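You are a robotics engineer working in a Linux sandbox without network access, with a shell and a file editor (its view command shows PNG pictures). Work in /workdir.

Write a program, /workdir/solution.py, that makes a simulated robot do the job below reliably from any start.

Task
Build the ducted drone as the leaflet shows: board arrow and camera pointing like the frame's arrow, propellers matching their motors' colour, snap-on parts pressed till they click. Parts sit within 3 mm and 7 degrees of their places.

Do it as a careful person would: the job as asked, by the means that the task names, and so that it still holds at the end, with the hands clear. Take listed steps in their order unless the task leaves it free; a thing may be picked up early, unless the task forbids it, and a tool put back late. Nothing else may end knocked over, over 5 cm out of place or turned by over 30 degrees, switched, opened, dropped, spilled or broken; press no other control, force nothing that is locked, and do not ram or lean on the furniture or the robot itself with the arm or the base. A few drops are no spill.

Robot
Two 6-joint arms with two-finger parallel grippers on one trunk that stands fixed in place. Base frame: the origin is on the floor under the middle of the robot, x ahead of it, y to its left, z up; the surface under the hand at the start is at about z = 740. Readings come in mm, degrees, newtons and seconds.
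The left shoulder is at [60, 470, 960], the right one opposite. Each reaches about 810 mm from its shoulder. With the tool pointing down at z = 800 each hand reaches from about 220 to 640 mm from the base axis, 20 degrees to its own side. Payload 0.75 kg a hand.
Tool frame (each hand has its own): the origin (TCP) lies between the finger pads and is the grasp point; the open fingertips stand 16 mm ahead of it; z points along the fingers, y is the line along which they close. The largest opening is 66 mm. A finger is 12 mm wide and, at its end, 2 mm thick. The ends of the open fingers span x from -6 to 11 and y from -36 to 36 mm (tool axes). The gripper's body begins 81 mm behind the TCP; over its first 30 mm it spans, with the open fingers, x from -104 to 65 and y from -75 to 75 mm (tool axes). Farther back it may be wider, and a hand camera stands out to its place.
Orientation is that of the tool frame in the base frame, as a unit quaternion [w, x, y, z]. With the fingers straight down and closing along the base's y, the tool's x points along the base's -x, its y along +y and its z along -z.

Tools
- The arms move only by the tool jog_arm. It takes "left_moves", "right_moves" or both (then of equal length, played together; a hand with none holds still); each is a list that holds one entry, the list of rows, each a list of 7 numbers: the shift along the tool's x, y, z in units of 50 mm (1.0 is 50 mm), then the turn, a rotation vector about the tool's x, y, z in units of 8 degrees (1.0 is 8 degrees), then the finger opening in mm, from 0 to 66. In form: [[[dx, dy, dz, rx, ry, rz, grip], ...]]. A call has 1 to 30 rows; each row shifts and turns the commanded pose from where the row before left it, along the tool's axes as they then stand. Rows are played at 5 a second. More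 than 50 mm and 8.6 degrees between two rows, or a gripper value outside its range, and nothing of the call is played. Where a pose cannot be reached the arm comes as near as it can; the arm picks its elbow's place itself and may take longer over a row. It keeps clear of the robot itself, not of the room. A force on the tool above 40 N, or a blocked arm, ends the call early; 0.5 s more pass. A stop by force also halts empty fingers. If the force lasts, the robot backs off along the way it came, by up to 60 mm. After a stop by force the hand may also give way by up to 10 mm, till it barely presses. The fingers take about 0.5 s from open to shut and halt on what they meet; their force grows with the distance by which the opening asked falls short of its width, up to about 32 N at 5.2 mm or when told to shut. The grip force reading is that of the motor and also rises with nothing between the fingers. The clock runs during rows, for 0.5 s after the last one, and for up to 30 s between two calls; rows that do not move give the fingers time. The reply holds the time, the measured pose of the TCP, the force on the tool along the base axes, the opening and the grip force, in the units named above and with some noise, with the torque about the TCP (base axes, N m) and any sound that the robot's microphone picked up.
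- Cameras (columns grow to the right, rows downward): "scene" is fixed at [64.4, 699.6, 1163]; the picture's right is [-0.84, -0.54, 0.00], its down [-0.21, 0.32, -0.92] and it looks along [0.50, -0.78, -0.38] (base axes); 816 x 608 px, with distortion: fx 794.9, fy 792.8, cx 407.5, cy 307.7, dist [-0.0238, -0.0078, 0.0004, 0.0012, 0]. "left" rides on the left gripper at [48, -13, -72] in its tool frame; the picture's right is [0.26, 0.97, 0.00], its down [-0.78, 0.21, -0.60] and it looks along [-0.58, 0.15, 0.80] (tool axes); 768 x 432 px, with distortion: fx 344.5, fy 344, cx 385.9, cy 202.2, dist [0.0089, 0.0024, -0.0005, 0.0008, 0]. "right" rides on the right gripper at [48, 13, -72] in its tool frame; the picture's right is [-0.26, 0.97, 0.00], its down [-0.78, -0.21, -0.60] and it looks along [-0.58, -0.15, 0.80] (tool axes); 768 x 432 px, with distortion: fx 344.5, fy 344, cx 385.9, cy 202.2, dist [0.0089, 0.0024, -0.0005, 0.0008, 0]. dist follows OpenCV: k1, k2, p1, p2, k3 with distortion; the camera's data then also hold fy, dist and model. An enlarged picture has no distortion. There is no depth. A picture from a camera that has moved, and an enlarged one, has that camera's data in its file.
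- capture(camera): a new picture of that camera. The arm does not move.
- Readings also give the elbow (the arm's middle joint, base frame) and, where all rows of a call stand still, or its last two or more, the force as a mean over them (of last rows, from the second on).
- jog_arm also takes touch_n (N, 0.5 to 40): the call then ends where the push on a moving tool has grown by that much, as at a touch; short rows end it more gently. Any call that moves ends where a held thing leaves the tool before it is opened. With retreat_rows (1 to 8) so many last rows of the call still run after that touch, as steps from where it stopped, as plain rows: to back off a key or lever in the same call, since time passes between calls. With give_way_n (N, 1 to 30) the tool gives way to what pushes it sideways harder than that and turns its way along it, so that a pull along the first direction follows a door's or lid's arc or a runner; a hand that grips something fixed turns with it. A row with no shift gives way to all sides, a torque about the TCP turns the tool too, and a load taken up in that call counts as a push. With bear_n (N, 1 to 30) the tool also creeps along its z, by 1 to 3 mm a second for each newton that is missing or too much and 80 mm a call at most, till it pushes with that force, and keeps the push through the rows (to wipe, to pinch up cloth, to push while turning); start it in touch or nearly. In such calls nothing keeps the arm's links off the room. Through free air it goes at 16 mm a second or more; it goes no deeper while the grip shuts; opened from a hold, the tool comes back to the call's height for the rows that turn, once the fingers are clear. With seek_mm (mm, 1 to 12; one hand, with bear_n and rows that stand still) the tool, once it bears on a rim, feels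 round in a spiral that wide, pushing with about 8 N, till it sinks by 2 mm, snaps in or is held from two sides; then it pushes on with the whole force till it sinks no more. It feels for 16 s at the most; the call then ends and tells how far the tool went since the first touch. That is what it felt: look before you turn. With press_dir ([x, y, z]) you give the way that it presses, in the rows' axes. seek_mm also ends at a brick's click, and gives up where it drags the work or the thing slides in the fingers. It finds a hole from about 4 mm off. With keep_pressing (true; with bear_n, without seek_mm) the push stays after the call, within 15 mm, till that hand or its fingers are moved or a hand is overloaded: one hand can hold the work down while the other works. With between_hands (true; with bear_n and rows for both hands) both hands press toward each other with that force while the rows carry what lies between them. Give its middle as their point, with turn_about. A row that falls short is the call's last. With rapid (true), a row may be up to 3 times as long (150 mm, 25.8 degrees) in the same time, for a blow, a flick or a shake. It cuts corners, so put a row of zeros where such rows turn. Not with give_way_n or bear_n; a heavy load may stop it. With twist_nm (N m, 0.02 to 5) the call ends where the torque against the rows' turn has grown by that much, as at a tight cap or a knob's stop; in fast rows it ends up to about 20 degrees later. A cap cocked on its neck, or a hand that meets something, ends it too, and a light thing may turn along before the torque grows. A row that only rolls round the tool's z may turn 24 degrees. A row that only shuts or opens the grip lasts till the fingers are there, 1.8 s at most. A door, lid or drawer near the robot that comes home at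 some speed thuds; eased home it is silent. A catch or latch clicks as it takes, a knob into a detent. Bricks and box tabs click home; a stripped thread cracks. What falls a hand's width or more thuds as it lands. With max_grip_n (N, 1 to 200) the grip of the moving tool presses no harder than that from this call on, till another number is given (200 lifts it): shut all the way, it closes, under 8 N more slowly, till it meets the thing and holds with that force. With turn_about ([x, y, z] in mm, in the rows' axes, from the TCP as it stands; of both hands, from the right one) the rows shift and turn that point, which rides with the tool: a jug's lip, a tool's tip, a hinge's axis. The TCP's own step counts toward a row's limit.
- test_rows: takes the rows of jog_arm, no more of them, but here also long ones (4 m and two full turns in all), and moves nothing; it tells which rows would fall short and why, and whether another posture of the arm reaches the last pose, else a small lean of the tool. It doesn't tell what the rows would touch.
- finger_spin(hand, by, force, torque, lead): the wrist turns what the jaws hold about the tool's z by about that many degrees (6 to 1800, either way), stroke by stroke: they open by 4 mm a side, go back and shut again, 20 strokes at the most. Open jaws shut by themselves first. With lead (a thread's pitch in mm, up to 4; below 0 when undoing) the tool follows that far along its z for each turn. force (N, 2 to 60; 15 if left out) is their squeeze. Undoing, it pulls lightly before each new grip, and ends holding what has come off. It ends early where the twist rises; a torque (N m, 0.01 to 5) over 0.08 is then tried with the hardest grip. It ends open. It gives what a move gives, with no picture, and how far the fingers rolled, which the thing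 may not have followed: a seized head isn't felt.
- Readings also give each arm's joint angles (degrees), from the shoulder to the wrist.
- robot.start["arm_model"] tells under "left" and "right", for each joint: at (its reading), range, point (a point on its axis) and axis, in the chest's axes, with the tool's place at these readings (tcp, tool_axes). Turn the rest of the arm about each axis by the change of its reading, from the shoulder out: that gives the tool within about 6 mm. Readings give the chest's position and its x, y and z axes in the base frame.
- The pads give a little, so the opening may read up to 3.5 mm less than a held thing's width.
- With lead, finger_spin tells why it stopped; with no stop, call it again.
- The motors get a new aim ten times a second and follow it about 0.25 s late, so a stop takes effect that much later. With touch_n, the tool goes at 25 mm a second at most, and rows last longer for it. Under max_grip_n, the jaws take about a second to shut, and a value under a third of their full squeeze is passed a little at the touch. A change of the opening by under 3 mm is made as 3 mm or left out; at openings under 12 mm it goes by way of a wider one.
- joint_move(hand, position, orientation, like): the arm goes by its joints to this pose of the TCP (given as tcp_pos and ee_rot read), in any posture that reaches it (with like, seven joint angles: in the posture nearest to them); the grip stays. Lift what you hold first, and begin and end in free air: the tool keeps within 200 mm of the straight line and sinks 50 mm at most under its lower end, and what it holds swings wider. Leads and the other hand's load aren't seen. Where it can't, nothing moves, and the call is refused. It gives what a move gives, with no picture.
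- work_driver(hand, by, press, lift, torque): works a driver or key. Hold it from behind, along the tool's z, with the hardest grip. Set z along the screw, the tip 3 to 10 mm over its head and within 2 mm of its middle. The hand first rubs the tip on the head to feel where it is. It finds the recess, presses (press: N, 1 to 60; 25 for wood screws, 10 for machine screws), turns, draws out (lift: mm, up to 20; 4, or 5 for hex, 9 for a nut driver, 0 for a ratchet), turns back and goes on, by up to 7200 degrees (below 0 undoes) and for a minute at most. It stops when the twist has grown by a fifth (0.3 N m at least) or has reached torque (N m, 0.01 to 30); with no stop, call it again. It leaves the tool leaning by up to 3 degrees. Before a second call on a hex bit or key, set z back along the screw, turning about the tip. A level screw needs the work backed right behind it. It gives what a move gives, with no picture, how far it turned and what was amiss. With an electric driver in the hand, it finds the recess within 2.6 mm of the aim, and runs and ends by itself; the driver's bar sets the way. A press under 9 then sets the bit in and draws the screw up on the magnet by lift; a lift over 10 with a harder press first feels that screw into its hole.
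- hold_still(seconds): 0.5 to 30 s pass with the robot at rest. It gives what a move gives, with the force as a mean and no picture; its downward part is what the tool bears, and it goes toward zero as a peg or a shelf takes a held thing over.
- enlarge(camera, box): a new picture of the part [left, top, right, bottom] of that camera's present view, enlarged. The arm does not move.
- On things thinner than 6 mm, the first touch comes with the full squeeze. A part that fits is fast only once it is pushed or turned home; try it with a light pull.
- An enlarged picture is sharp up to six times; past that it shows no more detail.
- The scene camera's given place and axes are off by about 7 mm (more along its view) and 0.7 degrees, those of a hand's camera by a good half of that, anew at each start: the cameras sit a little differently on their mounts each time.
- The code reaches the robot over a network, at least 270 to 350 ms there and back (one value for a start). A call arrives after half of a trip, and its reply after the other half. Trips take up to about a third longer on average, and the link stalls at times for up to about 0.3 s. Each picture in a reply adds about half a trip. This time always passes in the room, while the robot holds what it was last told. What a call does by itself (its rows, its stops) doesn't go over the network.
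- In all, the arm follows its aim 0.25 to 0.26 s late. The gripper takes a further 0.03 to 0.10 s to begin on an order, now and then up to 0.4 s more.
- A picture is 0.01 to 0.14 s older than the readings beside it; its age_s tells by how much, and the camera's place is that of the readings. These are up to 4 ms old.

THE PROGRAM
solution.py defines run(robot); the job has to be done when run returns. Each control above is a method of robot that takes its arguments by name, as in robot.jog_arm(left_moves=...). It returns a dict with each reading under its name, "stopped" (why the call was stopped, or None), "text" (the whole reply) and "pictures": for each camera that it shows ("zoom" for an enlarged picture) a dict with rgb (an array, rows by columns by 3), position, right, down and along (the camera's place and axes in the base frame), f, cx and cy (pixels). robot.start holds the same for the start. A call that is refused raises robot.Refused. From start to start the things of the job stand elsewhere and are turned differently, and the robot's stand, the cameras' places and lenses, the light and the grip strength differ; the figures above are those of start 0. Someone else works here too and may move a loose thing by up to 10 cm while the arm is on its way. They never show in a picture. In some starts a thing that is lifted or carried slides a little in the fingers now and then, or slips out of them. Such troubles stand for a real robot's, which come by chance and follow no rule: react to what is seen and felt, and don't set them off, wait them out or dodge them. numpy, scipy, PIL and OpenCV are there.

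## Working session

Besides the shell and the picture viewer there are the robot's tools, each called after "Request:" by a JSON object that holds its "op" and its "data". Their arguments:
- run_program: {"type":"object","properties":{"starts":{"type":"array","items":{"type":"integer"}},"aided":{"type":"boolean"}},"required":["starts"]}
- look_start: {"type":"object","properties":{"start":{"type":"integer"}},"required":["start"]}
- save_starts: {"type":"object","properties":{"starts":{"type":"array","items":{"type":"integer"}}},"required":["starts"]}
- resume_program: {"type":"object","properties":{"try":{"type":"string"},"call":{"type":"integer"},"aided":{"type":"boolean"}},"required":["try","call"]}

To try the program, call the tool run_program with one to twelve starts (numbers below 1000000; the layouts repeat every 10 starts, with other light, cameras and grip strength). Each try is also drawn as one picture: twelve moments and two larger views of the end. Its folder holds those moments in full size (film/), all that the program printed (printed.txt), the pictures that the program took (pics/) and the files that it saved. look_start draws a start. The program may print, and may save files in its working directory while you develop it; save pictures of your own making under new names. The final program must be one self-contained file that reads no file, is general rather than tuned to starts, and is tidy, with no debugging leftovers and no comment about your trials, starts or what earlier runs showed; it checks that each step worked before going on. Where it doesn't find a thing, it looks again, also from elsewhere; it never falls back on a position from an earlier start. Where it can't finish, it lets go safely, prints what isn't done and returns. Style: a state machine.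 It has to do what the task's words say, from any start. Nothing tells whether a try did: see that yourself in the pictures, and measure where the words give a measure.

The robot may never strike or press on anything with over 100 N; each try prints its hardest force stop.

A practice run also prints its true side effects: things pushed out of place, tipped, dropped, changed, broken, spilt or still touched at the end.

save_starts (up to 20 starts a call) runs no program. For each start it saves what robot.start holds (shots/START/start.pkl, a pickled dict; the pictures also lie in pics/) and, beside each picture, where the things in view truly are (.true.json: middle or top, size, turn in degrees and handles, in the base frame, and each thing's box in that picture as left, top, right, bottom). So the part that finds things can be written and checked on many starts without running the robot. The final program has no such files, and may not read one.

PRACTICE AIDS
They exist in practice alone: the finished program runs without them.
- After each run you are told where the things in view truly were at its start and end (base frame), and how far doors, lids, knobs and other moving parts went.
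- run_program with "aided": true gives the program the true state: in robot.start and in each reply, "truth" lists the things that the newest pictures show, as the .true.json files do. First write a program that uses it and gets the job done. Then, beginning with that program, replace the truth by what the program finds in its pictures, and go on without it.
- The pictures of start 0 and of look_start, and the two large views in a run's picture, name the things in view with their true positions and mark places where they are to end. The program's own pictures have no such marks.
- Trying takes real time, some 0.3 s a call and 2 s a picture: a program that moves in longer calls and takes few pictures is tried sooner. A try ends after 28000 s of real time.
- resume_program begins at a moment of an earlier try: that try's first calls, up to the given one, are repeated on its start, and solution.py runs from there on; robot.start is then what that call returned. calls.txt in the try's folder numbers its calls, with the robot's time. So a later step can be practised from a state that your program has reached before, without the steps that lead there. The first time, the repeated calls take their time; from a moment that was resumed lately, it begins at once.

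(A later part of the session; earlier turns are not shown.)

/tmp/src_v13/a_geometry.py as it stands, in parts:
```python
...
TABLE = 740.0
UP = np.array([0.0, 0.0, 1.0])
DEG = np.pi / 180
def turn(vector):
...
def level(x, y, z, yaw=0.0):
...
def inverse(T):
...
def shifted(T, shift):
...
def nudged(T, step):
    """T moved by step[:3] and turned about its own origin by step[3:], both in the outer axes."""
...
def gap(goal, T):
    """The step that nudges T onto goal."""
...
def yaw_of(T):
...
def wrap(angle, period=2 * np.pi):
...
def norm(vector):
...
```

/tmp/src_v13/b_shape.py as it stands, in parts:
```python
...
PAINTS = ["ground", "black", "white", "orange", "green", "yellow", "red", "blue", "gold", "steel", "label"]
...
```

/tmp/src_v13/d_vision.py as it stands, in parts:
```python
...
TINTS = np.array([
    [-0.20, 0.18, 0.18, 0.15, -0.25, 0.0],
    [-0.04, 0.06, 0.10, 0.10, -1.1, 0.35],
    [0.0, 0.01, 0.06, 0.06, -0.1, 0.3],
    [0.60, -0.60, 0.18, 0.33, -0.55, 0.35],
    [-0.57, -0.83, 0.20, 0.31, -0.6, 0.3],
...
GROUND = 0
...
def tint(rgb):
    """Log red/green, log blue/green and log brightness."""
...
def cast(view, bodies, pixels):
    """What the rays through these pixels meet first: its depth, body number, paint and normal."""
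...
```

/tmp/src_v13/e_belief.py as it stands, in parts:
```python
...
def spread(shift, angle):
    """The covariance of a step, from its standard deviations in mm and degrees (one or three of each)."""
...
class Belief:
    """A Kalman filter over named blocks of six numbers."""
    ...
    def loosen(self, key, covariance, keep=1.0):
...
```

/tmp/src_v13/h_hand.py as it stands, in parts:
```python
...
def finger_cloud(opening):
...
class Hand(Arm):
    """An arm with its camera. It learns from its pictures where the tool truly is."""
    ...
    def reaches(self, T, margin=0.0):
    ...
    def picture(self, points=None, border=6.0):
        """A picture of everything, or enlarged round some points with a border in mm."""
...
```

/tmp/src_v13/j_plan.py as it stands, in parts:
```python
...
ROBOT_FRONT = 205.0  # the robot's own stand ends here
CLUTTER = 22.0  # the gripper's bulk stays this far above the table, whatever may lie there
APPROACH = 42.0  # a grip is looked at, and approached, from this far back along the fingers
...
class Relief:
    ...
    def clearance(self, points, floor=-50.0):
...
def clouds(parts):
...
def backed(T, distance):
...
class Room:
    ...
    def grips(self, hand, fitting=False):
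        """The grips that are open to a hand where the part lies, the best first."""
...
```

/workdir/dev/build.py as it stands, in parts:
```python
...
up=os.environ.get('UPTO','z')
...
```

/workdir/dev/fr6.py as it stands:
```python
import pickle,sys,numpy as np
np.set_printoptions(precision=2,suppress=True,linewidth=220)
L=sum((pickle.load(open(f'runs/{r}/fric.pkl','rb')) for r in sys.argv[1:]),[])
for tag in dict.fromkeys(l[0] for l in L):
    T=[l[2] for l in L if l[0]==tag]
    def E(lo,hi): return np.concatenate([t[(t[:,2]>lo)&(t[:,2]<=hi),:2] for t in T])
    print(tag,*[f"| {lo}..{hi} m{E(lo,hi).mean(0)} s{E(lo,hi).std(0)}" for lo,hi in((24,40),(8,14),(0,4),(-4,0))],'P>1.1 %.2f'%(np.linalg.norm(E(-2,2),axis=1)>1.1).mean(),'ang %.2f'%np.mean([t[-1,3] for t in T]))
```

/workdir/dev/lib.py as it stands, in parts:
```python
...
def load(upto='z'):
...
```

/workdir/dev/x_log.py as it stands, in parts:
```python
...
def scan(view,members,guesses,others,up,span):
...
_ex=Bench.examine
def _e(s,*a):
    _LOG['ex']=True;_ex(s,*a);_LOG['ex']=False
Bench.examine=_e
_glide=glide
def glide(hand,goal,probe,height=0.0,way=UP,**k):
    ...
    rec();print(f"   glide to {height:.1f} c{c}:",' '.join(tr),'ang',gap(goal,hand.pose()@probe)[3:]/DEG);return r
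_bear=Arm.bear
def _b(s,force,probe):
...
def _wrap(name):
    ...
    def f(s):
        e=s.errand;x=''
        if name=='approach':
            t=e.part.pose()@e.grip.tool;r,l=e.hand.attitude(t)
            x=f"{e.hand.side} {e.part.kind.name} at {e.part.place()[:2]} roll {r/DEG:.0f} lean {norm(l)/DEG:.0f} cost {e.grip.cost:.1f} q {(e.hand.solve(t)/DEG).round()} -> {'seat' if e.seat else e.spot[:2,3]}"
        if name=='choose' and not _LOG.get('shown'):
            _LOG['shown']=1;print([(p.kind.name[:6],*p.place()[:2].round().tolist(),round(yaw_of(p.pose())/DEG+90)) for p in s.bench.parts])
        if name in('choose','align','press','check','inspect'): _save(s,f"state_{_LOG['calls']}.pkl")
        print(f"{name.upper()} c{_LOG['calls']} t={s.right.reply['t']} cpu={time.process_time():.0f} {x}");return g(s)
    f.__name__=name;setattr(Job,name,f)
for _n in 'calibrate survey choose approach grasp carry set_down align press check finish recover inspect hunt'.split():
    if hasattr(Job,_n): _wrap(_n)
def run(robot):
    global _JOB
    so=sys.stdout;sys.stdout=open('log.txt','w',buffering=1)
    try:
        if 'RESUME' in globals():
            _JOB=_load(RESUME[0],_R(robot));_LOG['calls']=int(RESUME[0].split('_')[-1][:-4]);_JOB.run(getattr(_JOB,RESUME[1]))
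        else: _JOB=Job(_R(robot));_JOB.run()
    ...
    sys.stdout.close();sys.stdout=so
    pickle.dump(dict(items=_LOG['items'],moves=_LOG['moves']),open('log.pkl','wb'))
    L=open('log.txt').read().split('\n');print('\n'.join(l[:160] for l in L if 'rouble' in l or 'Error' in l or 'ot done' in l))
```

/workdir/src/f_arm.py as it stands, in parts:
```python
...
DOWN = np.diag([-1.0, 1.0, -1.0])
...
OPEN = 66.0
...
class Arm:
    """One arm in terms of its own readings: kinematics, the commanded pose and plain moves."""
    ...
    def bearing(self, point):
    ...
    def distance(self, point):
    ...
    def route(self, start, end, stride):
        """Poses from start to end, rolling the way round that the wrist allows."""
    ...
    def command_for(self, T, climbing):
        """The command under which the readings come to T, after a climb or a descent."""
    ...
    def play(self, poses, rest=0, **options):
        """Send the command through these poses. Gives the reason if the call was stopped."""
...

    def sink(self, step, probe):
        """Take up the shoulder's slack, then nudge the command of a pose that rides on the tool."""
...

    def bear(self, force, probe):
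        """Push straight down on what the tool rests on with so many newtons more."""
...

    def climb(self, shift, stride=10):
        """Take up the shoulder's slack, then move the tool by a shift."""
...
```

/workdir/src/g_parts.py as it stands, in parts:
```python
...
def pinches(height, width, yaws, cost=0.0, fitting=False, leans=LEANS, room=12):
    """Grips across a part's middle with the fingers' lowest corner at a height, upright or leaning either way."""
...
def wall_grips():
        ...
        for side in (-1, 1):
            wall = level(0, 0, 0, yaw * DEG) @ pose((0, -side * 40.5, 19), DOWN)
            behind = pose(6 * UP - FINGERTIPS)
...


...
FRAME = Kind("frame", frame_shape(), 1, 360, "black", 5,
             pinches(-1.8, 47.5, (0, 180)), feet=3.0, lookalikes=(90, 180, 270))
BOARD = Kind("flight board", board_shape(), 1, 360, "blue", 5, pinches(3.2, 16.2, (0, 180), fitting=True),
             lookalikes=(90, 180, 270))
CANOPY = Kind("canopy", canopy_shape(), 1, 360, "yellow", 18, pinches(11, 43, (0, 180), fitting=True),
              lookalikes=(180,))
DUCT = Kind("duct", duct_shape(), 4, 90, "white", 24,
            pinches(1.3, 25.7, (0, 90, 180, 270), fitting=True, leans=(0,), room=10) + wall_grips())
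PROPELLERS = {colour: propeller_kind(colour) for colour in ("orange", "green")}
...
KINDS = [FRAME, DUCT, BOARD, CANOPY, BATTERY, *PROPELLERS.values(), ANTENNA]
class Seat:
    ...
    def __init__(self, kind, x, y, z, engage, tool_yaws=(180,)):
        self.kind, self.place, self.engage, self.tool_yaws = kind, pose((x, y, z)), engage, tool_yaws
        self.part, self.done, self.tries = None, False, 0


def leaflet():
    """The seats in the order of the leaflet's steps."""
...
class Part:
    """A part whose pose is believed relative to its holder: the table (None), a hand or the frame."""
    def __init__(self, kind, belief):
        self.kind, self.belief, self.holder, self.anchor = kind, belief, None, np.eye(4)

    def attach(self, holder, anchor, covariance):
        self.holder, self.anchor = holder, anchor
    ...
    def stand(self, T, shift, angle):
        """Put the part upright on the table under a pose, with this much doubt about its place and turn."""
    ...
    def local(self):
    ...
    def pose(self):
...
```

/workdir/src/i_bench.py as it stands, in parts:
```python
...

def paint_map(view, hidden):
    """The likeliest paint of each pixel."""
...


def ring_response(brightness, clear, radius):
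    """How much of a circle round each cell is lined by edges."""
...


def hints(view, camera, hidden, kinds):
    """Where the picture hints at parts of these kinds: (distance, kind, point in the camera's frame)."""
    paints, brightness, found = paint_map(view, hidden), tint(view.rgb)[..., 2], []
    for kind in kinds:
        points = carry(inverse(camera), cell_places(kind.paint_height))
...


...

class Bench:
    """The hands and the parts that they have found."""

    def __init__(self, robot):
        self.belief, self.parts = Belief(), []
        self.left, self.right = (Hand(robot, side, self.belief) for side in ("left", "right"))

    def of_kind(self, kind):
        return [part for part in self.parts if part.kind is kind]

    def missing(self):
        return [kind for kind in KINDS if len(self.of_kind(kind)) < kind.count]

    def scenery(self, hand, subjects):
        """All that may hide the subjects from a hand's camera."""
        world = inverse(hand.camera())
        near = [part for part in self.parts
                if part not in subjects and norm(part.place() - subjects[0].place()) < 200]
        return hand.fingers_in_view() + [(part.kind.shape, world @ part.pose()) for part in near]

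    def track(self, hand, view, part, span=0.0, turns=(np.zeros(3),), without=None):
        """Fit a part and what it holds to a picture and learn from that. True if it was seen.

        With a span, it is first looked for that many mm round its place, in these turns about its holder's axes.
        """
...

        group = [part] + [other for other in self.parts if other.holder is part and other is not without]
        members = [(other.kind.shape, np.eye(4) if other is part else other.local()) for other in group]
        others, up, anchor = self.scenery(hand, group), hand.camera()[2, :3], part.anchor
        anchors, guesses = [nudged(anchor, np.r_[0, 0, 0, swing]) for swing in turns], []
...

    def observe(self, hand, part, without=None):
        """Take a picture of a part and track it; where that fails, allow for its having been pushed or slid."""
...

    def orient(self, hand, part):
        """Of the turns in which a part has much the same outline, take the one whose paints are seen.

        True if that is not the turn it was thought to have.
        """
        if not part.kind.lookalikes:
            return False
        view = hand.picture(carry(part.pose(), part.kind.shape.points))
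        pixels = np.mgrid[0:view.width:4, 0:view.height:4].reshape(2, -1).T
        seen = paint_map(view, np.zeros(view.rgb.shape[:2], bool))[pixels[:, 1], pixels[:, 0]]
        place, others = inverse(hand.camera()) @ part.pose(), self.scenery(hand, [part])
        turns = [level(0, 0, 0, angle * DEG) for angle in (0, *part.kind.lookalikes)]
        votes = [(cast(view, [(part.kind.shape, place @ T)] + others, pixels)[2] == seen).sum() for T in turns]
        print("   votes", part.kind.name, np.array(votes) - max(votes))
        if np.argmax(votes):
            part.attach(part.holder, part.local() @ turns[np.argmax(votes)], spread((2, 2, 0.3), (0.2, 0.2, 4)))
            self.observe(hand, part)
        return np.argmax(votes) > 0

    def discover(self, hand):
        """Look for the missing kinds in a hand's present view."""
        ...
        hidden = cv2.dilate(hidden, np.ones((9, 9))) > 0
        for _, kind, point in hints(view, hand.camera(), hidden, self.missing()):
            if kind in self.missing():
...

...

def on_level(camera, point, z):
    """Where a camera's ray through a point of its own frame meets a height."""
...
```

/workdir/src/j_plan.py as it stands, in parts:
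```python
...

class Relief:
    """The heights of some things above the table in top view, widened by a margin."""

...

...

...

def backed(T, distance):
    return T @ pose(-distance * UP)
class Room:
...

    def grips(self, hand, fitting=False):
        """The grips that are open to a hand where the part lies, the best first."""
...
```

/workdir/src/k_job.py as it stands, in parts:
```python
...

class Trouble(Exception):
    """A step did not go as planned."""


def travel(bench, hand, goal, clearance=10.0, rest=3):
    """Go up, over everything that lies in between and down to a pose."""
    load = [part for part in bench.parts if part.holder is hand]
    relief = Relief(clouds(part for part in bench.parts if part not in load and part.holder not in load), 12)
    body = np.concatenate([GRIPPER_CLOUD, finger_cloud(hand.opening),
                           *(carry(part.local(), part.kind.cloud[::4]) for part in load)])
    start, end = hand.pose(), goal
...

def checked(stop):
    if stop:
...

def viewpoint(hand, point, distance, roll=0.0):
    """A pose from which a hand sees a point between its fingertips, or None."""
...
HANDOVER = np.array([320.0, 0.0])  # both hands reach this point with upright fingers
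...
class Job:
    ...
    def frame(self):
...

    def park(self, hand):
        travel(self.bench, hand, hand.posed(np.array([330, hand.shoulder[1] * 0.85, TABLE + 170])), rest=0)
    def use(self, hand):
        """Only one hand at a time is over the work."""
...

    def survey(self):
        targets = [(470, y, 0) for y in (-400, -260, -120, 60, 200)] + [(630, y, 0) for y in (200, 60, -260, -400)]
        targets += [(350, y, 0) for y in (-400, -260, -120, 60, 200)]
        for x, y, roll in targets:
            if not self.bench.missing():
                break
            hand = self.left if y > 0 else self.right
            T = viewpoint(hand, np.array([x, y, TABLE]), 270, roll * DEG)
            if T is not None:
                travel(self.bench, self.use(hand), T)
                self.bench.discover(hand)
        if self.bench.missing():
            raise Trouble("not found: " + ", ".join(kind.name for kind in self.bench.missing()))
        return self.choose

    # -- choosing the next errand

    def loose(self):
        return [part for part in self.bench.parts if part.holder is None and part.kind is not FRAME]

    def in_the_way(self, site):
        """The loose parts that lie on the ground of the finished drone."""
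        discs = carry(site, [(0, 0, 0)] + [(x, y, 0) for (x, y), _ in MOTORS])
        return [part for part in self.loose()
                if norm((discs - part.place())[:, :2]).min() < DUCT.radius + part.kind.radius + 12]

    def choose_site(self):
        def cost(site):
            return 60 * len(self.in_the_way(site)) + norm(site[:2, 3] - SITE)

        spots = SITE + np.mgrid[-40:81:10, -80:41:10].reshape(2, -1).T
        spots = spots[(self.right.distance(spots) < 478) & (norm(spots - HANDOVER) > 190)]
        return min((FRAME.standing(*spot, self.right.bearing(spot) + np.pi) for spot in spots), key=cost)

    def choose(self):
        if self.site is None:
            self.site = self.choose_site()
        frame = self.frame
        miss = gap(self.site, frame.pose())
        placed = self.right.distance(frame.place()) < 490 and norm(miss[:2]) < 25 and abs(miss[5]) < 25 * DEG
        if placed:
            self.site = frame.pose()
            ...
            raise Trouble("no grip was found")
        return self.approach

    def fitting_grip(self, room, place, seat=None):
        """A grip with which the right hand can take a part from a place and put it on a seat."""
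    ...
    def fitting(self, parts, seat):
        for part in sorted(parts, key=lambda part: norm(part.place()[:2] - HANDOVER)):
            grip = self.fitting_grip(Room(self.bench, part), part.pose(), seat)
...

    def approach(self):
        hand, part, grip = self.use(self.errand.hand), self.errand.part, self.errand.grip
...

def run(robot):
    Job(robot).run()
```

Request:
{"op": "run_program", "data": {"starts": [0,1,2], "aided": true}}

```text
start 0: the program ran to its end; ended at 916 s after 672 calls; force stops 0; side effects: none; picture: runs/015_start0/film.png
truly, at the start (base frame, mm): ducted drone frame middle [528.0, -92.0, 756.0], turned -90.0 degrees; flight board middle [426.0, -342.0, 746.0], turned -57.0 degrees; propeller duct middle [377.0, 72.0, 753.0], turned -97.0 degrees; propeller duct middle [385.0, -189.0, 753.0], turned -73.0 degrees; propeller duct middle [618.0, -285.0, 753.0], turned -90.0 degrees; propeller duct middle [545.0, 60.0, 753.0], turned -61.0 degrees; push-on propeller middle [428.0, 254.0, 748.0], turned -90.0 degrees; push-on propeller middle [579.0, 239.0, 748.0], turned -93.0 degrees; push-on propeller middle [636.0, 209.0, 748.0], turned -112.0 degrees; push-on propeller middle [521.0, 200.0, 748.0], turned -127.0 degrees; camera canopy middle [683.0, -406.0, 754.0], turned -90.0 degrees; clip-in battery middle [515.0, -414.0, 749.0], turned -4.0 degrees; video antenna middle [708.0, 199.0, 762.0], turned -86.0 degrees; thumb nut middle [450.0, 337.0, 746.0], turned -90.0 degrees; thumb nut middle [508.0, 337.0, 746.0], turned -90.0 degrees; spacer middle [450.0, 387.0, 752.0], turned -90.0 degrees
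truly, at the end (base frame, mm): ducted drone frame middle [530.0, -91.0, 756.0], turned -90.0 degrees; flight board middle [426.0, -342.0, 746.0], turned -57.0 degrees; propeller duct middle [377.0, 72.0, 753.0], turned -97.0 degrees; propeller duct middle [392.0, -189.0, 753.0], turned -87.0 degrees; propeller duct middle [618.0, -285.0, 753.0], turned -90.0 degrees; propeller duct middle [545.0, 60.0, 753.0], turned -61.0 degrees; push-on propeller middle [428.0, 254.0, 748.0], turned -90.0 degrees; push-on propeller middle [579.0, 239.0, 748.0], turned -93.0 degrees; push-on propeller middle [636.0, 209.0, 748.0], turned -112.0 degrees; push-on propeller middle [521.0, 200.0, 748.0], turned -127.0 degrees; camera canopy middle [683.0, -406.0, 754.0], turned -90.0 degrees; video antenna middle [708.0, 199.0, 762.0], turned -86.0 degrees; thumb nut middle [450.0, 337.0, 746.0], turned -90.0 degrees; thumb nut middle [508.0, 337.0, 746.0], turned -90.0 degrees; spacer middle [450.0, 387.0, 752.0], turned -90.0 degrees; spacer middle [508.0, 387.0, 752.0], turned -90.0 degrees

start 1: the program ran to its end; ended at 959 s after 661 calls; force stops 0; side effects: none; picture: runs/015_start1/film.png
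truly, at the start (base frame, mm): ducted drone frame middle [569.0, -67.0, 756.0], turned -87.0 degrees; flight board middle [467.0, -438.0, 746.0], turned -65.0 degrees; propeller duct middle [441.0, 78.0, 753.0], turned -105.0 degrees; propeller duct middle [453.0, -256.0, 753.0], turned -80.0 degrees; propeller duct middle [599.0, -266.0, 753.0], turned -89.0 degrees; propeller duct middle [566.0, 97.0, 753.0], turned -68.0 degrees; push-on propeller middle [455.0, 263.0, 748.0], turned -86.0 degrees; push-on propeller middle [580.0, 255.0, 748.0], turned -115.0 degrees; push-on propeller middle [660.0, 179.0, 748.0], turned -108.0 degrees; push-on propeller middle [421.0, 207.0, 748.0], turned -87.0 degrees; camera canopy middle [583.0, -395.0, 754.0], turned -110.0 degrees; clip-in battery middle [502.0, -362.0, 749.0], turned 16.0 degrees; video antenna middle [722.0, 244.0, 762.0], turned -120.0 degrees; thumb nut middle [450.0, 337.0, 746.0], turned -90.0 degrees; spacer middle [450.0, 387.0, 752.0], turned -90.0 degrees; thumb nut middle [508.0, 337.0, 746.0], turned -90.0 degrees
truly, at the end (base frame, mm): ducted drone frame middle [569.0, -67.0, 756.0], turned -87.0 degrees; propeller duct middle [441.0, 78.0, 753.0], turned -105.0 degrees; propeller duct middle [449.0, -258.0, 753.0], turned -78.0 degrees; propeller duct middle [599.0, -266.0, 753.0], turned -89.0 degrees; propeller duct middle [566.0, 97.0, 753.0], turned -68.0 degrees; push-on propeller middle [455.0, 263.0, 748.0], turned -86.0 degrees; push-on propeller middle [580.0, 255.0, 748.0], turned -115.0 degrees; push-on propeller middle [660.0, 179.0, 748.0], turned -108.0 degrees; push-on propeller middle [421.0, 207.0, 748.0], turned -87.0 degrees; camera canopy middle [583.0, -395.0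, 754.0], turned -110.0 degrees; clip-in battery middle [502.0, -362.0, 749.0], turned 16.0 degrees; video antenna middle [722.0, 244.0, 762.0], turned -120.0 degrees; thumb nut middle [450.0, 337.0, 746.0], turned -90.0 degrees; ducted drone leaflet middle [787.0, -213.0, 873.0], turned -94.0 degrees; spacer middle [450.0, 387.0, 752.0], turned -90.0 degrees; thumb nut middle [508.0, 337.0, 746.0], turned -90.0 degrees

start 2: the program ran to its end; ended at 916 s after 659 calls; force stops 0; side effects: none; picture: runs/015_start2/film.png
truly, at the start (base frame, mm): ducted drone frame middle [555.0, -118.0, 756.0], turned -95.0 degrees; flight board middle [468.0, -388.0, 746.0], turned -72.0 degrees; propeller duct middle [367.0, 0.0, 753.0], turned -73.0 degrees; propeller duct middle [372.0, -217.0, 753.0], turned -120.0 degrees; propeller duct middle [634.0, -310.0, 753.0], turned -91.0 degrees; propeller duct middle [654.0, 93.0, 753.0], turned -80.0 degrees; push-on propeller middle [460.0, 124.0, 748.0], turned -79.0 degrees; push-on propeller middle [676.0, 214.0, 748.0], turned -81.0 degrees; push-on propeller middle [601.0, 208.0, 748.0], turned -79.0 degrees; push-on propeller middle [462.0, 218.0, 748.0], turned -67.0 degrees; camera canopy middle [631.0, -398.0, 754.0], turned -104.0 degrees; clip-in battery middle [530.0, -399.0, 749.0], turned -4.0 degrees; video antenna middle [570.0, 135.0, 762.0], turned -122.0 degrees; thumb nut middle [450.0, 337.0, 746.0], turned -90.0 degrees; thumb nut middle [508.0, 337.0, 746.0], turned -90.0 degrees; spacer middle [450.0, 387.0, 752.0], turned -90.0 degrees
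truly, at the end (base frame, mm): ducted drone frame middle [555.0, -118.0, 756.0], turned -95.0 degrees; flight board middle [468.0, -388.0, 746.0], turned -72.0 degrees; propeller duct middle [367.0, 0.0, 753.0], turned -73.0 degrees; propeller duct middle [371.0, -217.0, 753.0], turned -120.0 degrees; propeller duct middle [634.0, -310.0, 753.0], turned -91.0 degrees; propeller duct middle [654.0, 93.0, 753.0], turned -80.0 degrees; push-on propeller middle [460.0, 124.0, 748.0], turned -79.0 degrees; push-on propeller middle [676.0, 214.0, 748.0], turned -81.0 degrees; push-on propeller middle [601.0, 208.0, 748.0], turned -79.0 degrees; push-on propeller middle [462.0, 218.0, 748.0], turned -67.0 degrees; camera canopy middle [631.0, -398.0, 754.0], turned -104.0 degrees; clip-in battery middle [530.0, -399.0, 749.0], turned -4.0 degrees; video antenna middle [570.0, 135.0, 762.0], turned -122.0 degrees; thumb nut middle [450.0, 337.0, 746.0], turned -90.0 degrees; thumb nut middle [508.0, 337.0, 746.0], turned -90.0 degrees; spacer middle [450.0, 387.0, 752.0], turned -90.0 degrees
```

```bash
cd /workdir; python3 dev/fr6.py 015_start0 015_start1 015_start2; python3 - <<'EOF'
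import pickle,numpy as np
for r in ('015_start1','015_start2'):
  for tag,rep,t in pickle.load(open(f'/workdir/runs/{r}/fric.pkl','rb')):
    if tag==(.2,.1,.4,2): print(rep,' '.join(f'{z:.0f}({x:.1f},{y:.1f})' for x,y,z,_ in t))
EOF
```

```text
(0.2, 0, 0.4, 2) | 24..40 m[-0.09 -0.22] s[0.78 0.73] | 8..14 m[0.05 0.11] s[0.48 0.42] | 0..4 m[0.16 0.1 ] s[0.44 0.37] | -4..0 m[-0.23  0.15] s[1.68 0.69] P>1.1 0.12 ang 0.41
(0.2, 0.1, 0.4, 2) | 24..40 m[-0.17 -0.1 ] s[0.73 0.6 ] | 8..14 m[0.1  0.15] s[0.62 0.33] | 0..4 m[ 0.   -0.08] s[0.49 0.32] | -4..0 m[ 0.03 -0.  ] s[0.69 0.28] P>1.1 0.00 ang 0.43
(0.3, 0.15, 0.4, 2) | 24..40 m[-0.31  0.04] s[0.69 0.63] | 8..14 m[ 0.06 -0.02] s[0.41 0.36] | 0..4 m[0.02 0.23] s[0.46 0.47] | -4..0 m[-0.13  0.67] s[0.94 1.7 ] P>1.1 0.16 ang 0.49
(0.2, 0.1, 0.25, 2) | 24..40 m[ 0.46 -0.05] s[0.75 0.79] | 8..14 m[-0.04  0.07] s[0.49 0.41] | 0..4 m[0.02 0.01] s[0.43 0.28] | -4..0 m[0.22 0.04] s[0.52 0.32] P>1.1 0.00 ang 0.34
(0.2, 0.1, 0.4, 1.2) | 24..40 m[0.15 0.01] s[0.62 0.68] | 8..14 m[0.05 0.14] s[0.59 0.39] | 0..4 m[-0.25 -0.  ] s[0.67 0.35] | -4..0 m[0.05 0.11] s[0.72 0.33] P>1.1 0.02 ang 0.60
(0.2, 0.1, 0.6, 2) | 24..40 m[0.01 0.06] s[0.73 0.55] | 8..14 m[-0.03 -0.  ] s[0.42 0.39] | 0..4 m[ 0.17 -0.05] s[0.44 0.29] | -4..0 m[0.32 0.12] s[0.45 0.34] P>1.1 0.00 ang 0.29
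0 31(0.0,0.6) 29(0.0,0.6) 26(0.1,0.1) 24(0.6,0.1) 22(0.3,-0.0) 21(0.3,-0.0) 19(0.0,-0.3) 16(-0.3,-0.3) 14(0.2,0.3) 13(0.7,0.0) 10(0.1,-0.1) 8(-0.5,0.1) 7(-0.8,-0.0) 5(-0.4,-0.0) 3(0.4,-0.3) 1(0.6,0.1) -2(1.0,0.4) -4(0.8,0.1)
1 31(-0.3,-0.7) 28(0.7,-0.8) 27(0.5,-0.6) 25(0.3,0.0) 23(-0.2,-0.1) 21(0.4,-0.2) 19(-0.5,-0.4) 16(0.4,0.4) 15(0.3,0.1) 13(-0.4,-0.1) 11(-0.9,-0.1) 9(-0.0,0.5) 7(0.3,0.3) 5(-0.2,0.4) 3(0.5,0.2) 1(0.3,-0.1) -1(0.1,-0.0) -3(-0.1,-0.0)
2 29(-0.3,-0.8) 28(0.1,0.4) 26(-0.2,0.4) 24(-0.5,0.1) 22(0.5,0.0) 20(0.1,-0.1) 18(-0.2,-0.5) 16(-0.2,-0.3) 14(0.6,-0.1) 11(-0.1,0.0) 10(-0.3,0.0) 8(0.1,0.5) 7(-0.0,0.4) 5(-0.2,0.5) 2(0.2,0.2) 0(-0.0,-0.1) -2(0.1,-0.3) -3(0.0,-0.0)
3 29(-0.4,0.2) 28(-0.2,0.1) 26(-0.7,-0.2) 24(-0.1,0.6) 23(-0.1,0.5) 21(-0.3,0.2) 19(-0.0,0.0) 17(-0.6,-0.2) 15(0.2,0.1) 13(0.8,0.3) 11(0.4,-0.0) 8(0.2,-0.1) 7(-0.4,0.3) 4(0.4,-0.2) 3(0.0,-0.1) 1(0.2,0.2) -1(0.0,0.1) -2(-0.0,0.2) -3(-0.2,0.2) -3(-0.4,0.3) -3(-0.9,0.3) -3(-1.0,0.4) -3(-1.3,0.5)
4 31(-0.4,0.2) 29(-0.2,0.0) 26(0.1,0.0) 25(-0.6,0.6) 23(-0.3,0.1) 21(0.3,0.5) 19(-0.2,0.3) 17(0.1,0.0) 15(-0.0,0.0) 13(0.5,-0.1) 11(0.4,0.1) 9(0.2,-0.1) 7(-0.3,-0.2) 5(0.1,-0.2) 4(-0.6,-0.5) 2(-0.3,-0.5) -1(0.6,0.0) -3(0.4,0.1) -5(0.5,0.2)
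0 25(1.7,-0.8) 25(1.3,-0.1) 24(1.0,0.4) 24(-0.2,0.3) 21(-1.2,0.2) 20(-1.0,-0.1) 19(-0.6,0.0) 17(0.4,-0.1) 15(0.7,0.7) 14(0.2,0.8) 11(0.7,0.4) 9(0.1,0.5) 7(0.2,0.1) 5(0.3,-0.1) 3(0.2,-0.3) 1(-0.4,-0.3) -1(-0.8,-0.3) -3(0.0,-0.4)
1 29(-1.1,-0.2) 27(-0.9,0.0) 25(-0.6,0.0) 24(-0.9,0.3) 23(-0.8,0.6) 21(0.5,0.4) 20(-0.2,0.4) 19(-0.8,0.4) 18(-1.3,0.5) 16(-0.5,0.4) 14(-0.7,0.1) 11(0.3,-0.1) 10(0.7,0.1) 8(0.2,0.0) 6(1.4,-0.1) 5(1.4,-0.0) 2(1.1,-0.4) -1(0.8,-0.3) -3(1.9,-0.4)
2 29(-1.5,-1.2) 28(-1.9,-1.1) 26(-0.7,-0.5) 24(-0.5,0.3) 22(0.0,-0.1) 20(-0.2,0.9) 18(0.3,0.7) 15(-0.2,0.5) 13(0.2,0.3) 11(0.2,0.0) 9(0.4,-0.2) 8(1.0,-0.1) 6(0.4,-0.1) 4(0.3,-0.2) 3(0.6,-0.4) 1(0.4,-0.2) -2(0.8,-0.1) -6(2.0,1.1)
3 31(-0.2,0.8) 28(0.2,0.7) 26(0.4,0.4) 24(0.2,0.1) 22(0.1,0.0) 20(-0.1,-0.3) 17(-0.6,-0.4) 17(-0.6,0.2) 14(-0.6,-0.2) 12(-0.9,0.2) 10(0.2,0.2) 8(0.0,0.1) 6(0.2,-0.1) 3(-0.2,-0.4) 2(-0.2,-0.6) 1(-0.1,0.4) -2(0.4,0.0) -4(0.8,0.1)
4 28(0.4,-1.5) 28(0.4,0.3) 28(-0.7,0.3) 25(-0.5,-0.0) 25(-1.1,0.1) 22(-0.3,0.7) 20(0.8,0.6) 19(0.8,0.6) 19(-0.6,0.6) 18(-0.8,0.5) 15(0.0,0.4) 13(0.6,-0.1) 12(0.8,0.0) 11(0.4,0.1) 11(-0.5,-0.0) 9(-1.4,-0.0) 7(-1.3,0.4) 5(-0.1,0.4) 3(0.5,0.1) 2(0.1,0.1) -1(0.0,-0.0) -3(0.0,0.1) -5(0.6,0.1)
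```

```bash
cd /workdir; python3 - <<'EOF'
def sub(f,a,b,n=1):
    s=open('src/'+f).read();assert s.count(a)>=1,(f,a);open('src/'+f,'w').write(s.replace(a,b,n))
def cut(f,a,b,new):
    s=open('src/'+f).read();i=s.index(a);j=s.index(b,i) if b else len(s);open('src/'+f,'w').write(s[:i]+new+s[j:])
cut('f_arm.py','    def sink(','    def bear(','')
sub('g_parts.py','-side * 40.5, 19','-side * 41.8, 19')
sub('g_parts.py','pinches(1.3, 25.7,','pinches(1.3, 27.1,')
sub('g_parts.py','pinches(11, 43, (0, 180), fitting=True)','pinches(11, 43, (0, 180), fitting=True, room=16)')
sub('g_parts.py','''        self.part, self.done, self.tries = None, False, 0
''','''        self.part, self.done, self.clicked, self.tries, self.presses = None, False, False, 0, 0

    def miss(self, T):
        """How far a pose on the frame is from this place: sideways and upward in mm, and turned in degrees."""
        swing = yaw_of(T) - wrap(yaw_of(T), self.kind.period) if self.kind.period else yaw_of(T)
        step = gap(T, self.place @ level(0, 0, 0, swing))
        return norm(step[:2]), step[2], norm(step[3:]) / DEG

    def holds(self, T):
        aside, above, angle = self.miss(T)
        return aside < 2.2 and above < 2.2 and angle < 5
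''')
sub('g_parts.py','''        self.kind, self.belief, self.holder, self.anchor = kind, belief, None, np.eye(4)
''','''        self.kind, self.belief, self.holder, self.anchor = kind, belief, None, np.eye(4)
        self.oriented, self.last_place = not kind.lookalikes, None
''')
# bench
cut('i_bench.py','def paint_map(','def ring_response','''def paint_misfits(view, hidden):
    """For each paint and pixel, how unlikely the one is at the other."""
    colour = tint(view.rgb)
    colour[..., 2] -= np.median(colour[~hidden, 2])
    misfits = []
    for red, blue, red_spread, blue_spread, wall, top in TINTS:
        spreads = np.float32([red_spread + 0.02, blue_spread + 0.02, 0.35])
        misfit = (((colour - np.float32([red, blue, wall + top / 2])) / spreads) ** 2).sum(-1)
        misfits.append(misfit + np.log(spreads.prod()))
    return np.array(misfits)


''')
sub('i_bench.py','''    paints, brightness, found = paint_map(view, hidden), tint(view.rgb)[..., 2], []
''','''    paints = np.where(hidden, GROUND, paint_misfits(view, hidden)[:PAINTS.index("gold")].argmin(0))
    brightness, found = tint(view.rgb)[..., 2], []
''')
cut('i_bench.py','class Bench:','    def scenery(','''class Bench:
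    """The hands, the parts that they have found, and those that they have yet to find."""

    def __init__(self, robot):
        self.belief, self.parts = Belief(), []
        self.lost = [Part(kind, self.belief) for kind in KINDS for _ in range(kind.count)]
        self.left, self.right = (Hand(robot, side, self.belief) for side in ("left", "right"))

    def lose(self, part):
        if part in self.parts:
            part.last_place, part.oriented = part.place(), not part.kind.lookalikes
            part.stand(part.pose(), 0, 0)
            self.parts.remove(part)
            self.lost.append(part)

    def held_by(self, holder):
        return [part for part in self.parts if part.holder is holder]

    def group(self, part, without=None):
        """A part with what it holds, and their shapes in its axes."""
        riders = [other for other in self.held_by(part) if other is not without]
        return [part] + riders, [(part.kind.shape, np.eye(4))] + [(other.kind.shape, other.local()) for other in riders]

''')
cut('i_bench.py','        group = [part] + [other','        others, up, anchor','        group, members = self.group(part, without)\n')
cut('i_bench.py','    def orient(','    def discover(','''    def orient(self, hand, part):
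        """Of the turns in which a part has much the same outline, take the one whose paints are seen, if one is clear."""
        view = hand.picture(carry(part.pose(), part.kind.shape.points))
        pixels = np.mgrid[0:view.width:3, 0:view.height:3].reshape(2, -1).T
        misfits = paint_misfits(view, np.zeros(view.rgb.shape[:2], bool))[:, pixels[:, 1], pixels[:, 0]]
        misfits = np.minimum(misfits - misfits.min(0), 8) / 8
        place, others = inverse(hand.camera()) @ part.pose(), self.scenery(hand, [part])
        turns = [level(0, 0, 0, angle * DEG) for angle in (0, *part.kind.lookalikes)]
        paints = [cast(view, [(part.kind.shape, place @ T)] + others, pixels)[2] for T in turns]
        areas = np.take_along_axis(misfits, np.array(paints), 0).sum(1) * (3 * place[2, 3] / view.f) ** 2
        print("   votes", part.kind.name, areas - areas.min())
        best, second = np.argsort(areas)[:2]
        if best:
            part.attach(part.holder, part.local() @ turns[best], spread((2, 2, 0.3), (0.2, 0.2, 4)))
        part.oriented = areas[second] - areas[best] > 15

''')
cut('i_bench.py','        for _, kind, point in hints(','def on_level','''        for _, kind, point in hints(view, hand.camera(), hidden, dict.fromkeys(part.kind for part in self.lost)):
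            part = next((part for part in self.lost if part.kind is kind), None)
            if part and self.examine(hand, view, part, point):
                self.lost.remove(part)
                self.parts.append(part)

    def examine(self, hand, view, part, point):
        """Try a part where a ray of the picture hints at one. True if a closer look agrees."""
        camera, kind = hand.camera(), part.kind
        place = on_level(camera, point, TABLE + kind.paint_height)
        if any(norm((other.place() - place)[:2]) < 0.8 * kind.radius + 8 for other in self.parts if other.kind is kind):
            return False
        part.stand(pose(place), 0, 0)
        world, stride = inverse(camera), min(30 * DEG, 9 / kind.radius)
        yaws = np.linspace(0, kind.period, max(1, round(kind.period / stride)), endpoint=False)
        guesses = [world @ kind.standing(*place[:2], yaw) for yaw in yaws]
        group, members = self.group(part)
        results = scan(view, members, guesses, self.scenery(hand, group), world[:3, 2], 6 + 0.3 * kind.radius)
        if not results or results[0][0] < 0.25:
            return False
        part.stand(pose(on_level(camera, results[0][2][:3, 3], TABLE + kind.feet)), 8, stride / DEG)
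        close = hand.picture(carry(part.pose(), kind.shape.points), border=14)
        seen = self.track(hand, close, part, 10, yaws[:, None] * UP)
        part.stand(part.pose(), 2, 2)
        return seen


''')
# plan
cut('j_plan.py','def backed(','    def grips(','''class Way:
    """The way down to a goal for a pose that rides on a tool (the probe).

    A joint that has to turn back first loses several mm to friction. So down to the entry height the way slants,
    which keeps every joint sliding in one direction, and the steering only hurries them or holds them back.
    """

    def __init__(self, hand, goal, probe, up=UP, entry=0.0):
        self.hand, self.goal, self.probe, self.up, self.entry = hand, goal, probe, up, entry
        self.sides = turn(UP * hand.bearing(goal[:3, 3])).T[:2]
        outward = self.sides[0] @ up < -0.07 or hand.distance(goal[:3, 3]) > 560
        self.sides *= np.where([outward, self.sides[1] @ up < 0], -1, 1)[:, None]
        self.slant = np.maximum(np.array([0.25 if outward else 0.2, 0.1]) - self.sides @ up, 0) @ self.sides

    def at(self, far):
        return shifted(self.goal, far * self.up + max(far - self.entry, 0) * self.slant)

    def tool(self, far):
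        return self.at(far) @ inverse(self.probe)

    def standing(self):
        """How far up the way the probe is, and the level shift that would put it on the way."""
        here = (self.hand.pose() @ self.probe)[:3, 3]
        far = (here[2] - self.goal[2, 3]) / self.up[2]
        return far, self.at(far)[:3, 3] - here

    def line_up(self, far):
        """Come afresh, from farther up, to a point of the way."""
        hand = self.hand
        command = nudged(hand.command @ self.probe, gap(self.at(far), hand.pose() @ self.probe)) @ inverse(self.probe)
        behind = shifted(command, 18 * UP + np.array([7, 3.5]) @ self.sides)
        checked(hand.play(hand.route(hand.command, behind, 15) + [behind] + hand.route(behind, command, 5), 2))

    def glide(self, height, guided=-np.inf):
        """Go down in even steps to a height, or until something is met. Below the guided height, the parts steer.

        Gives how far up the way the probe has stayed, and how far beside it.
        """
        trail = []
        while True:
            far, aside = self.standing()
            trail.append(far)
            if far < height + 1 or len(trail) > 50 or (len(trail) > 4 and trail[-4] - far < 1):
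                return far, norm(aside)
            step = (self.at(far - 2) - self.at(far))[:3, 3] + 0.5 * aside * (far > guided)
            step -= np.maximum(self.sides @ step - 0.08, 0) @ self.sides
            checked(self.hand.play([shifted(self.hand.command, step)], 1))


def grasping(hand, place, grip):
    """The way of the fingers to a grip of a part that lies at a place."""
    return Way(hand, place, inverse(grip.tool), -(place @ grip.tool)[:3, 2])


class Room:
    """Answers whether a hand can work on one part among the others."""

    def __init__(self, bench, part):
        self.part = part
        near = (part, part.holder or part)
        self.others = Relief(clouds(other for other in bench.parts if other not in near and other.holder not in near))

    def allows(self, hand, tool, grip, margin=1.0):
        """Whether the hand can come to this pose along its fingers, and lift from it."""
        way = Way(hand, tool, np.eye(4), -tool[:3, 2])
        if not all(hand.reaches(T, margin) for T in (tool, way.at(APPROACH), shifted(tool, 60 * UP))):
            return False
        fingers = finger_cloud(grip.opening)
        bulk = np.concatenate([carry(way.at(far), GRIPPER_CLOUD) for far in (0, APPROACH)])
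        return (bulk[:, 0].min() > ROBOT_FRONT + 5 * margin and self.others.clearance(bulk, CLUTTER) > 3 + 3 * margin
                and all(self.others.clearance(carry(way.at(far), fingers)) > 2 + 2 * margin for far in (0, 20, 40)))

''')
sub('j_plan.py','class Relief:','''class Trouble(Exception):
    """A step did not go as planned."""


def checked(stop):
    if stop:
        raise Trouble(f"the arm was stopped: {stop}")


class Relief:''')
cut('k_job.py','class Trouble','def travel','')
cut('k_job.py','def checked','def viewpoint','')
cut('k_job.py','    def __init__(self, robot):','    def park(','''    def __init__(self, robot):
        self.bench, self.refused = Bench(robot), robot.Refused
        self.left, self.right = self.bench.left, self.bench.right
        self.frame = next(part for part in self.bench.lost if part.kind is FRAME)
        self.seats, self.site, self.errand, self.active = leaflet(), None, None, None
        self.troubles = 0

    def run(self, state=None):
        state = state or self.calibrate
        while state:
            try:
                state = state()
            except (Trouble, self.refused) as trouble:
                print("Trouble:", trouble)
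                self.troubles += 1
                state = self.recover if self.troubles < 3 else None

''')
cut('k_job.py','    def survey(','    def in_the_way','''    def survey(self):
        targets = [(*part.last_place[:2], 0) for part in self.bench.lost if part.last_place is not None]
        targets += [(470, y, 0) for y in (-400, -260, -120, 60, 200)] + [(630, y, 0) for y in (200, 60, -260, -400)]
        targets += [(350, y, 0) for y in (-400, -260, -120, 60, 200)]
        for x, y, roll in targets:
            if not self.bench.lost:
                break
            hand = self.left if y > 10 else self.right
            T = viewpoint(hand, np.array([x, y, TABLE]), 270, roll * DEG)
            if T is not None:
                self.use(hand).opening = OPEN
                travel(self.bench, hand, T)
                self.bench.discover(hand)
        if self.bench.lost:
            raise Trouble("not found: " + ", ".join(part.kind.name for part in self.bench.lost))
        return self.choose

    def orient(self):
        """Look along a part to tell its front from its back."""
        hand, part = self.use(self.errand.hand), self.errand.part
        hand.opening = OPEN
        for swing in (0, 25, -25):
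            roll = wrap(hand.bearing(part.place()) - yaw_of(part.pose()) + swing * DEG, np.pi)
            T = viewpoint(hand, part.place() + 10 * UP, 160 + 0.5 * part.kind.radius, roll)
            if T is None:
                continue
            travel(self.bench, hand, T)
            if not self.bench.observe(hand, part):
                self.bench.lose(part)
                return self.survey
            self.bench.orient(hand, part)
            if part.oriented:
                return self.choose
        raise Trouble(f"the front of the {part.kind.name} was not recognised")

    # -- choosing the next errand

    def loose(self):
        fitted = [seat.part for seat in self.seats if seat.done]
        return [part for part in self.bench.parts if part not in fitted and part is not self.frame]

''')
sub('k_job.py','''                if norm((discs - part.place())[:, :2]).min() < DUCT.radius + part.kind.radius + 12]''','''                if part.holder is None and norm((discs - part.place())[:, :2]).min() < DUCT.radius + part.kind.radius + 12]''')
sub('k_job.py','''        placed = self.right.distance(frame.place()) < 490 and norm(miss[:2]) < 25 and abs(miss[5]) < 25 * DEG
''','''        placed = bool(self.bench.held_by(frame)) or (norm(miss[:2]) < 20 and abs(miss[5]) < 20 * DEG)
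''')
sub('k_job.py','''        return self.approach

    def fitting_grip''','''        return self.approach if self.errand.part.oriented else self.orient

    def fitting_grip''')
sub('k_job.py','''        for part in sorted(parts, key=lambda part: norm(part.place()[:2] - HANDOVER)):''','''        for part in sorted(parts, key=lambda part: (part.holder is None, norm(part.place()[:2] - HANDOVER))):''')
cut('k_job.py','    def approach(self):','def run(robot)','''    def way_to_grip(self):
        return grasping(self.errand.hand, self.errand.part.pose(), self.errand.grip)

    def approach(self):
        hand, part, grip = self.use(self.errand.hand), self.errand.part, self.errand.grip
        hand.opening = OPEN
        travel(self.bench, hand, self.way_to_grip().tool(APPROACH))
        self.way_to_grip().line_up(APPROACH)
        self.bench.belief.loosen(part, spread((2, 2, 0), (0, 0, 2)))
        if not self.bench.observe(hand, part):
            self.bench.lose(part)
            return self.survey
        return self.grasp if Room(self.bench, part).allows(hand, part.pose() @ grip.tool, grip, 0) else self.choose

    def grasp(self):
        hand, part, grip, seat = self.errand.hand, self.errand.part, self.errand.grip, self.errand.seat
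        hand.opening = grip.opening
        self.way_to_grip().line_up(34)
        self.way_to_grip().glide(26)
        if not self.bench.observe(hand, part):
            return self.approach
        for _ in range(3):
            if self.way_to_grip().glide(12)[1] < 2.5:
                break
            self.way_to_grip().line_up(28)
        far, aside = self.way_to_grip().glide(0)
        if far > 2.5 or aside > 2.5:
            raise Trouble(f"the fingers did not get down round the {part.kind.name}")
        checked(hand.grip(0))
        if not grip.width - 4.5 < hand.width < grip.width + 2:
            raise Trouble(f"the {part.kind.name} was missed")
        seated = seat and part.holder is self.frame and seat.holds(part.local())
        part.attach(hand, grip.held, spread((1.2, 0.3, 1.2), (2, 3, 3)))
        hand.clicks = 0
        return self.press if seated else self.carry

    # -- carrying it

    def look_at_load(self):
        hand, part = self.errand.hand, self.errand.part
        self.bench.belief.loosen(part, spread((0.4, 0.05, 0.4), (0.3, 1, 0.3)))
        if not self.bench.observe(hand, part):
            raise Trouble(f"the {part.kind.name} is not in the hand")

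    def look_at_frame(self, doubt=0.3, without=None):
        self.bench.belief.loosen(self.frame, spread((doubt, doubt, 0), (0, 0, 0.7 * doubt)))
        if not self.bench.observe(self.right, self.frame, without):
            raise Trouble("the frame is not where it was")

    def way_down(self):
        """The way of the part in the hand to its seat or its spot."""
        hand, part, seat = self.errand.hand, self.errand.part, self.errand.seat
        if not seat:
            return Way(hand, self.errand.spot, part.local(), entry=1)
        swing = wrap(seat.tool_yaws[0] * DEG - yaw_of(inverse(part.local()) @ pose(rotation=DOWN)))
        swing -= wrap(swing, part.kind.period) if part.kind.period else 0
        return Way(hand, self.frame.pose() @ seat.place @ level(0, 0, 0, swing), part.local(), entry=seat.engage)

    def carry(self):
        way = self.way_down()
        travel(self.bench, way.hand, way.tool(way.entry + 30))
        way.line_up(way.entry + 30)
        self.look_at_load()
        return self.align if self.errand.seat else self.set_down

    # -- putting it down

    def let_go(self, holder):
        hand, part = self.errand.hand, self.errand.part
        place = part.pose()
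        hand.grip(self.errand.grip.opening)
        if holder is None:
            part.stand(place, 1.5, 3)
        else:
            part.attach(holder, inverse(holder.pose()) @ place, spread(1.5, 2))
        checked(hand.climb(-APPROACH * hand.pose()[:3, 2]))
        hand.grip(OPEN)

    def set_down(self):
        hand, part = self.errand.hand, self.errand.part
        self.way_down().line_up(14)
        self.way_down().glide(-1)
        self.let_go(None)
        if not self.bench.observe(hand, part):
            self.bench.lose(part)
        return self.survey

    def align(self):
        seat = self.errand.seat
        seat.tries += 1
        if seat.tries > 12:
            raise Trouble(f"the {seat.kind.name} does not go on")
        self.look_at_frame()
        self.way_down().line_up(seat.engage + 24)
        self.way_down().glide(seat.engage + 13)
        self.look_at_load()
        self.look_at_frame()
        if self.way_down().glide(seat.engage + 2)[1] > 0.9 + 0.05 * seat.tries:
            return self.carry
        self.right.clicks = 0
        far, _ = self.way_down().glide(-3, guided=seat.engage - 2)
        return self.press if far < seat.engage - 2 or self.right.clicks else self.carry

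    def press(self):
        hand, seat, part = self.right, self.errand.seat, self.errand.part
        for _ in range(0 if seat.kind is BOARD else 7):
            if hand.clicks or hand.bear(4, part.local()):
                break
        seat.clicked, seat.presses = seat.clicked or hand.clicks > 0, seat.presses + 1
        hand.play(hand.route(hand.command, hand.command_for(hand.read, False), 8), 2)
        if not seat.clicked:
            self.look_at_load()
            if self.way_down().standing()[0] > 2.5:
                return self.carry
        self.let_go(self.frame)
        return self.check

    def check(self):
        seat, part = self.errand.seat, self.errand.part
        self.look_at_frame(1.5, without=part)
        if not self.bench.observe(self.right, part):
            self.bench.lose(part)
            return self.survey
        print("   seated", part.kind.name, seat.clicked, gap(part.local(), seat.place) / [1, 1, 1, DEG, DEG, DEG])
        seat.part, seat.done = part, seat.holds(part.local()) and (seat.clicked or seat.kind is BOARD or seat.presses > 2)
        if seat.done:
            part.attach(self.frame, seat.place @ level(0, 0, 0, yaw_of(part.local())), spread(0.1, 0.3))
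        else:
            part.oriented = not part.kind.lookalikes
        return self.choose

    # -- setbacks and the end

    def recover(self):
        hand = self.active
        for part in self.bench.held_by(hand):
            if hand.width > self.errand.grip.width - 4.5 and self.bench.observe(hand, part):
                return self.carry
            self.bench.lose(part)
        hand.grip(max(hand.opening, hand.width + 10))
        checked(hand.climb(-APPROACH * hand.pose()[:3, 2]))
        return self.survey

    def finish(self):
        self.park(self.right)
        return None


''')
s=open('dev/x_log.py').read()
a=s.index('_glide=glide');b=s.index('_bear=Arm.bear')
s=s[:a]+'''_glide=Way.glide
def _g(w,height,**k):
    c=_LOG['calls'];tr=[];st=w.standing
    def s2():
        far,a=st();b=turn(-w.hand.bearing(w.goal[:3,3])*UP)@a;tr.append(f"{far:.1f}({b[0]:.1f},{b[1]:.1f})");return far,a
    w.standing=s2;r=_glide(w,height,**k)
    print(f"   glide to {height:.1f} c{c}:",' '.join(tr),'ang',gap(w.goal,w.hand.pose()@w.probe)[3:]/DEG);return r
Way.glide=_g
'''+s[b:]
s=s.replace("inspect hunt'","inspect hunt orient'").replace("_ex(s,*a);_LOG['ex']=False","r=_ex(s,*a);_LOG['ex']=False;return r")
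s=s.replace("if name in('choose','align','press','check','inspect')","if name in('choose','align','press','check','inspect','recover')")
s=s.replace("'rouble' in l or 'Error' in l","'rouble' in l or 'Error' in l or 'Refused' in l")
open('dev/x_log.py','w').write(s)
EOF
python3 dev/build.py dev/x_log.py
```

```text
1774 lines
```

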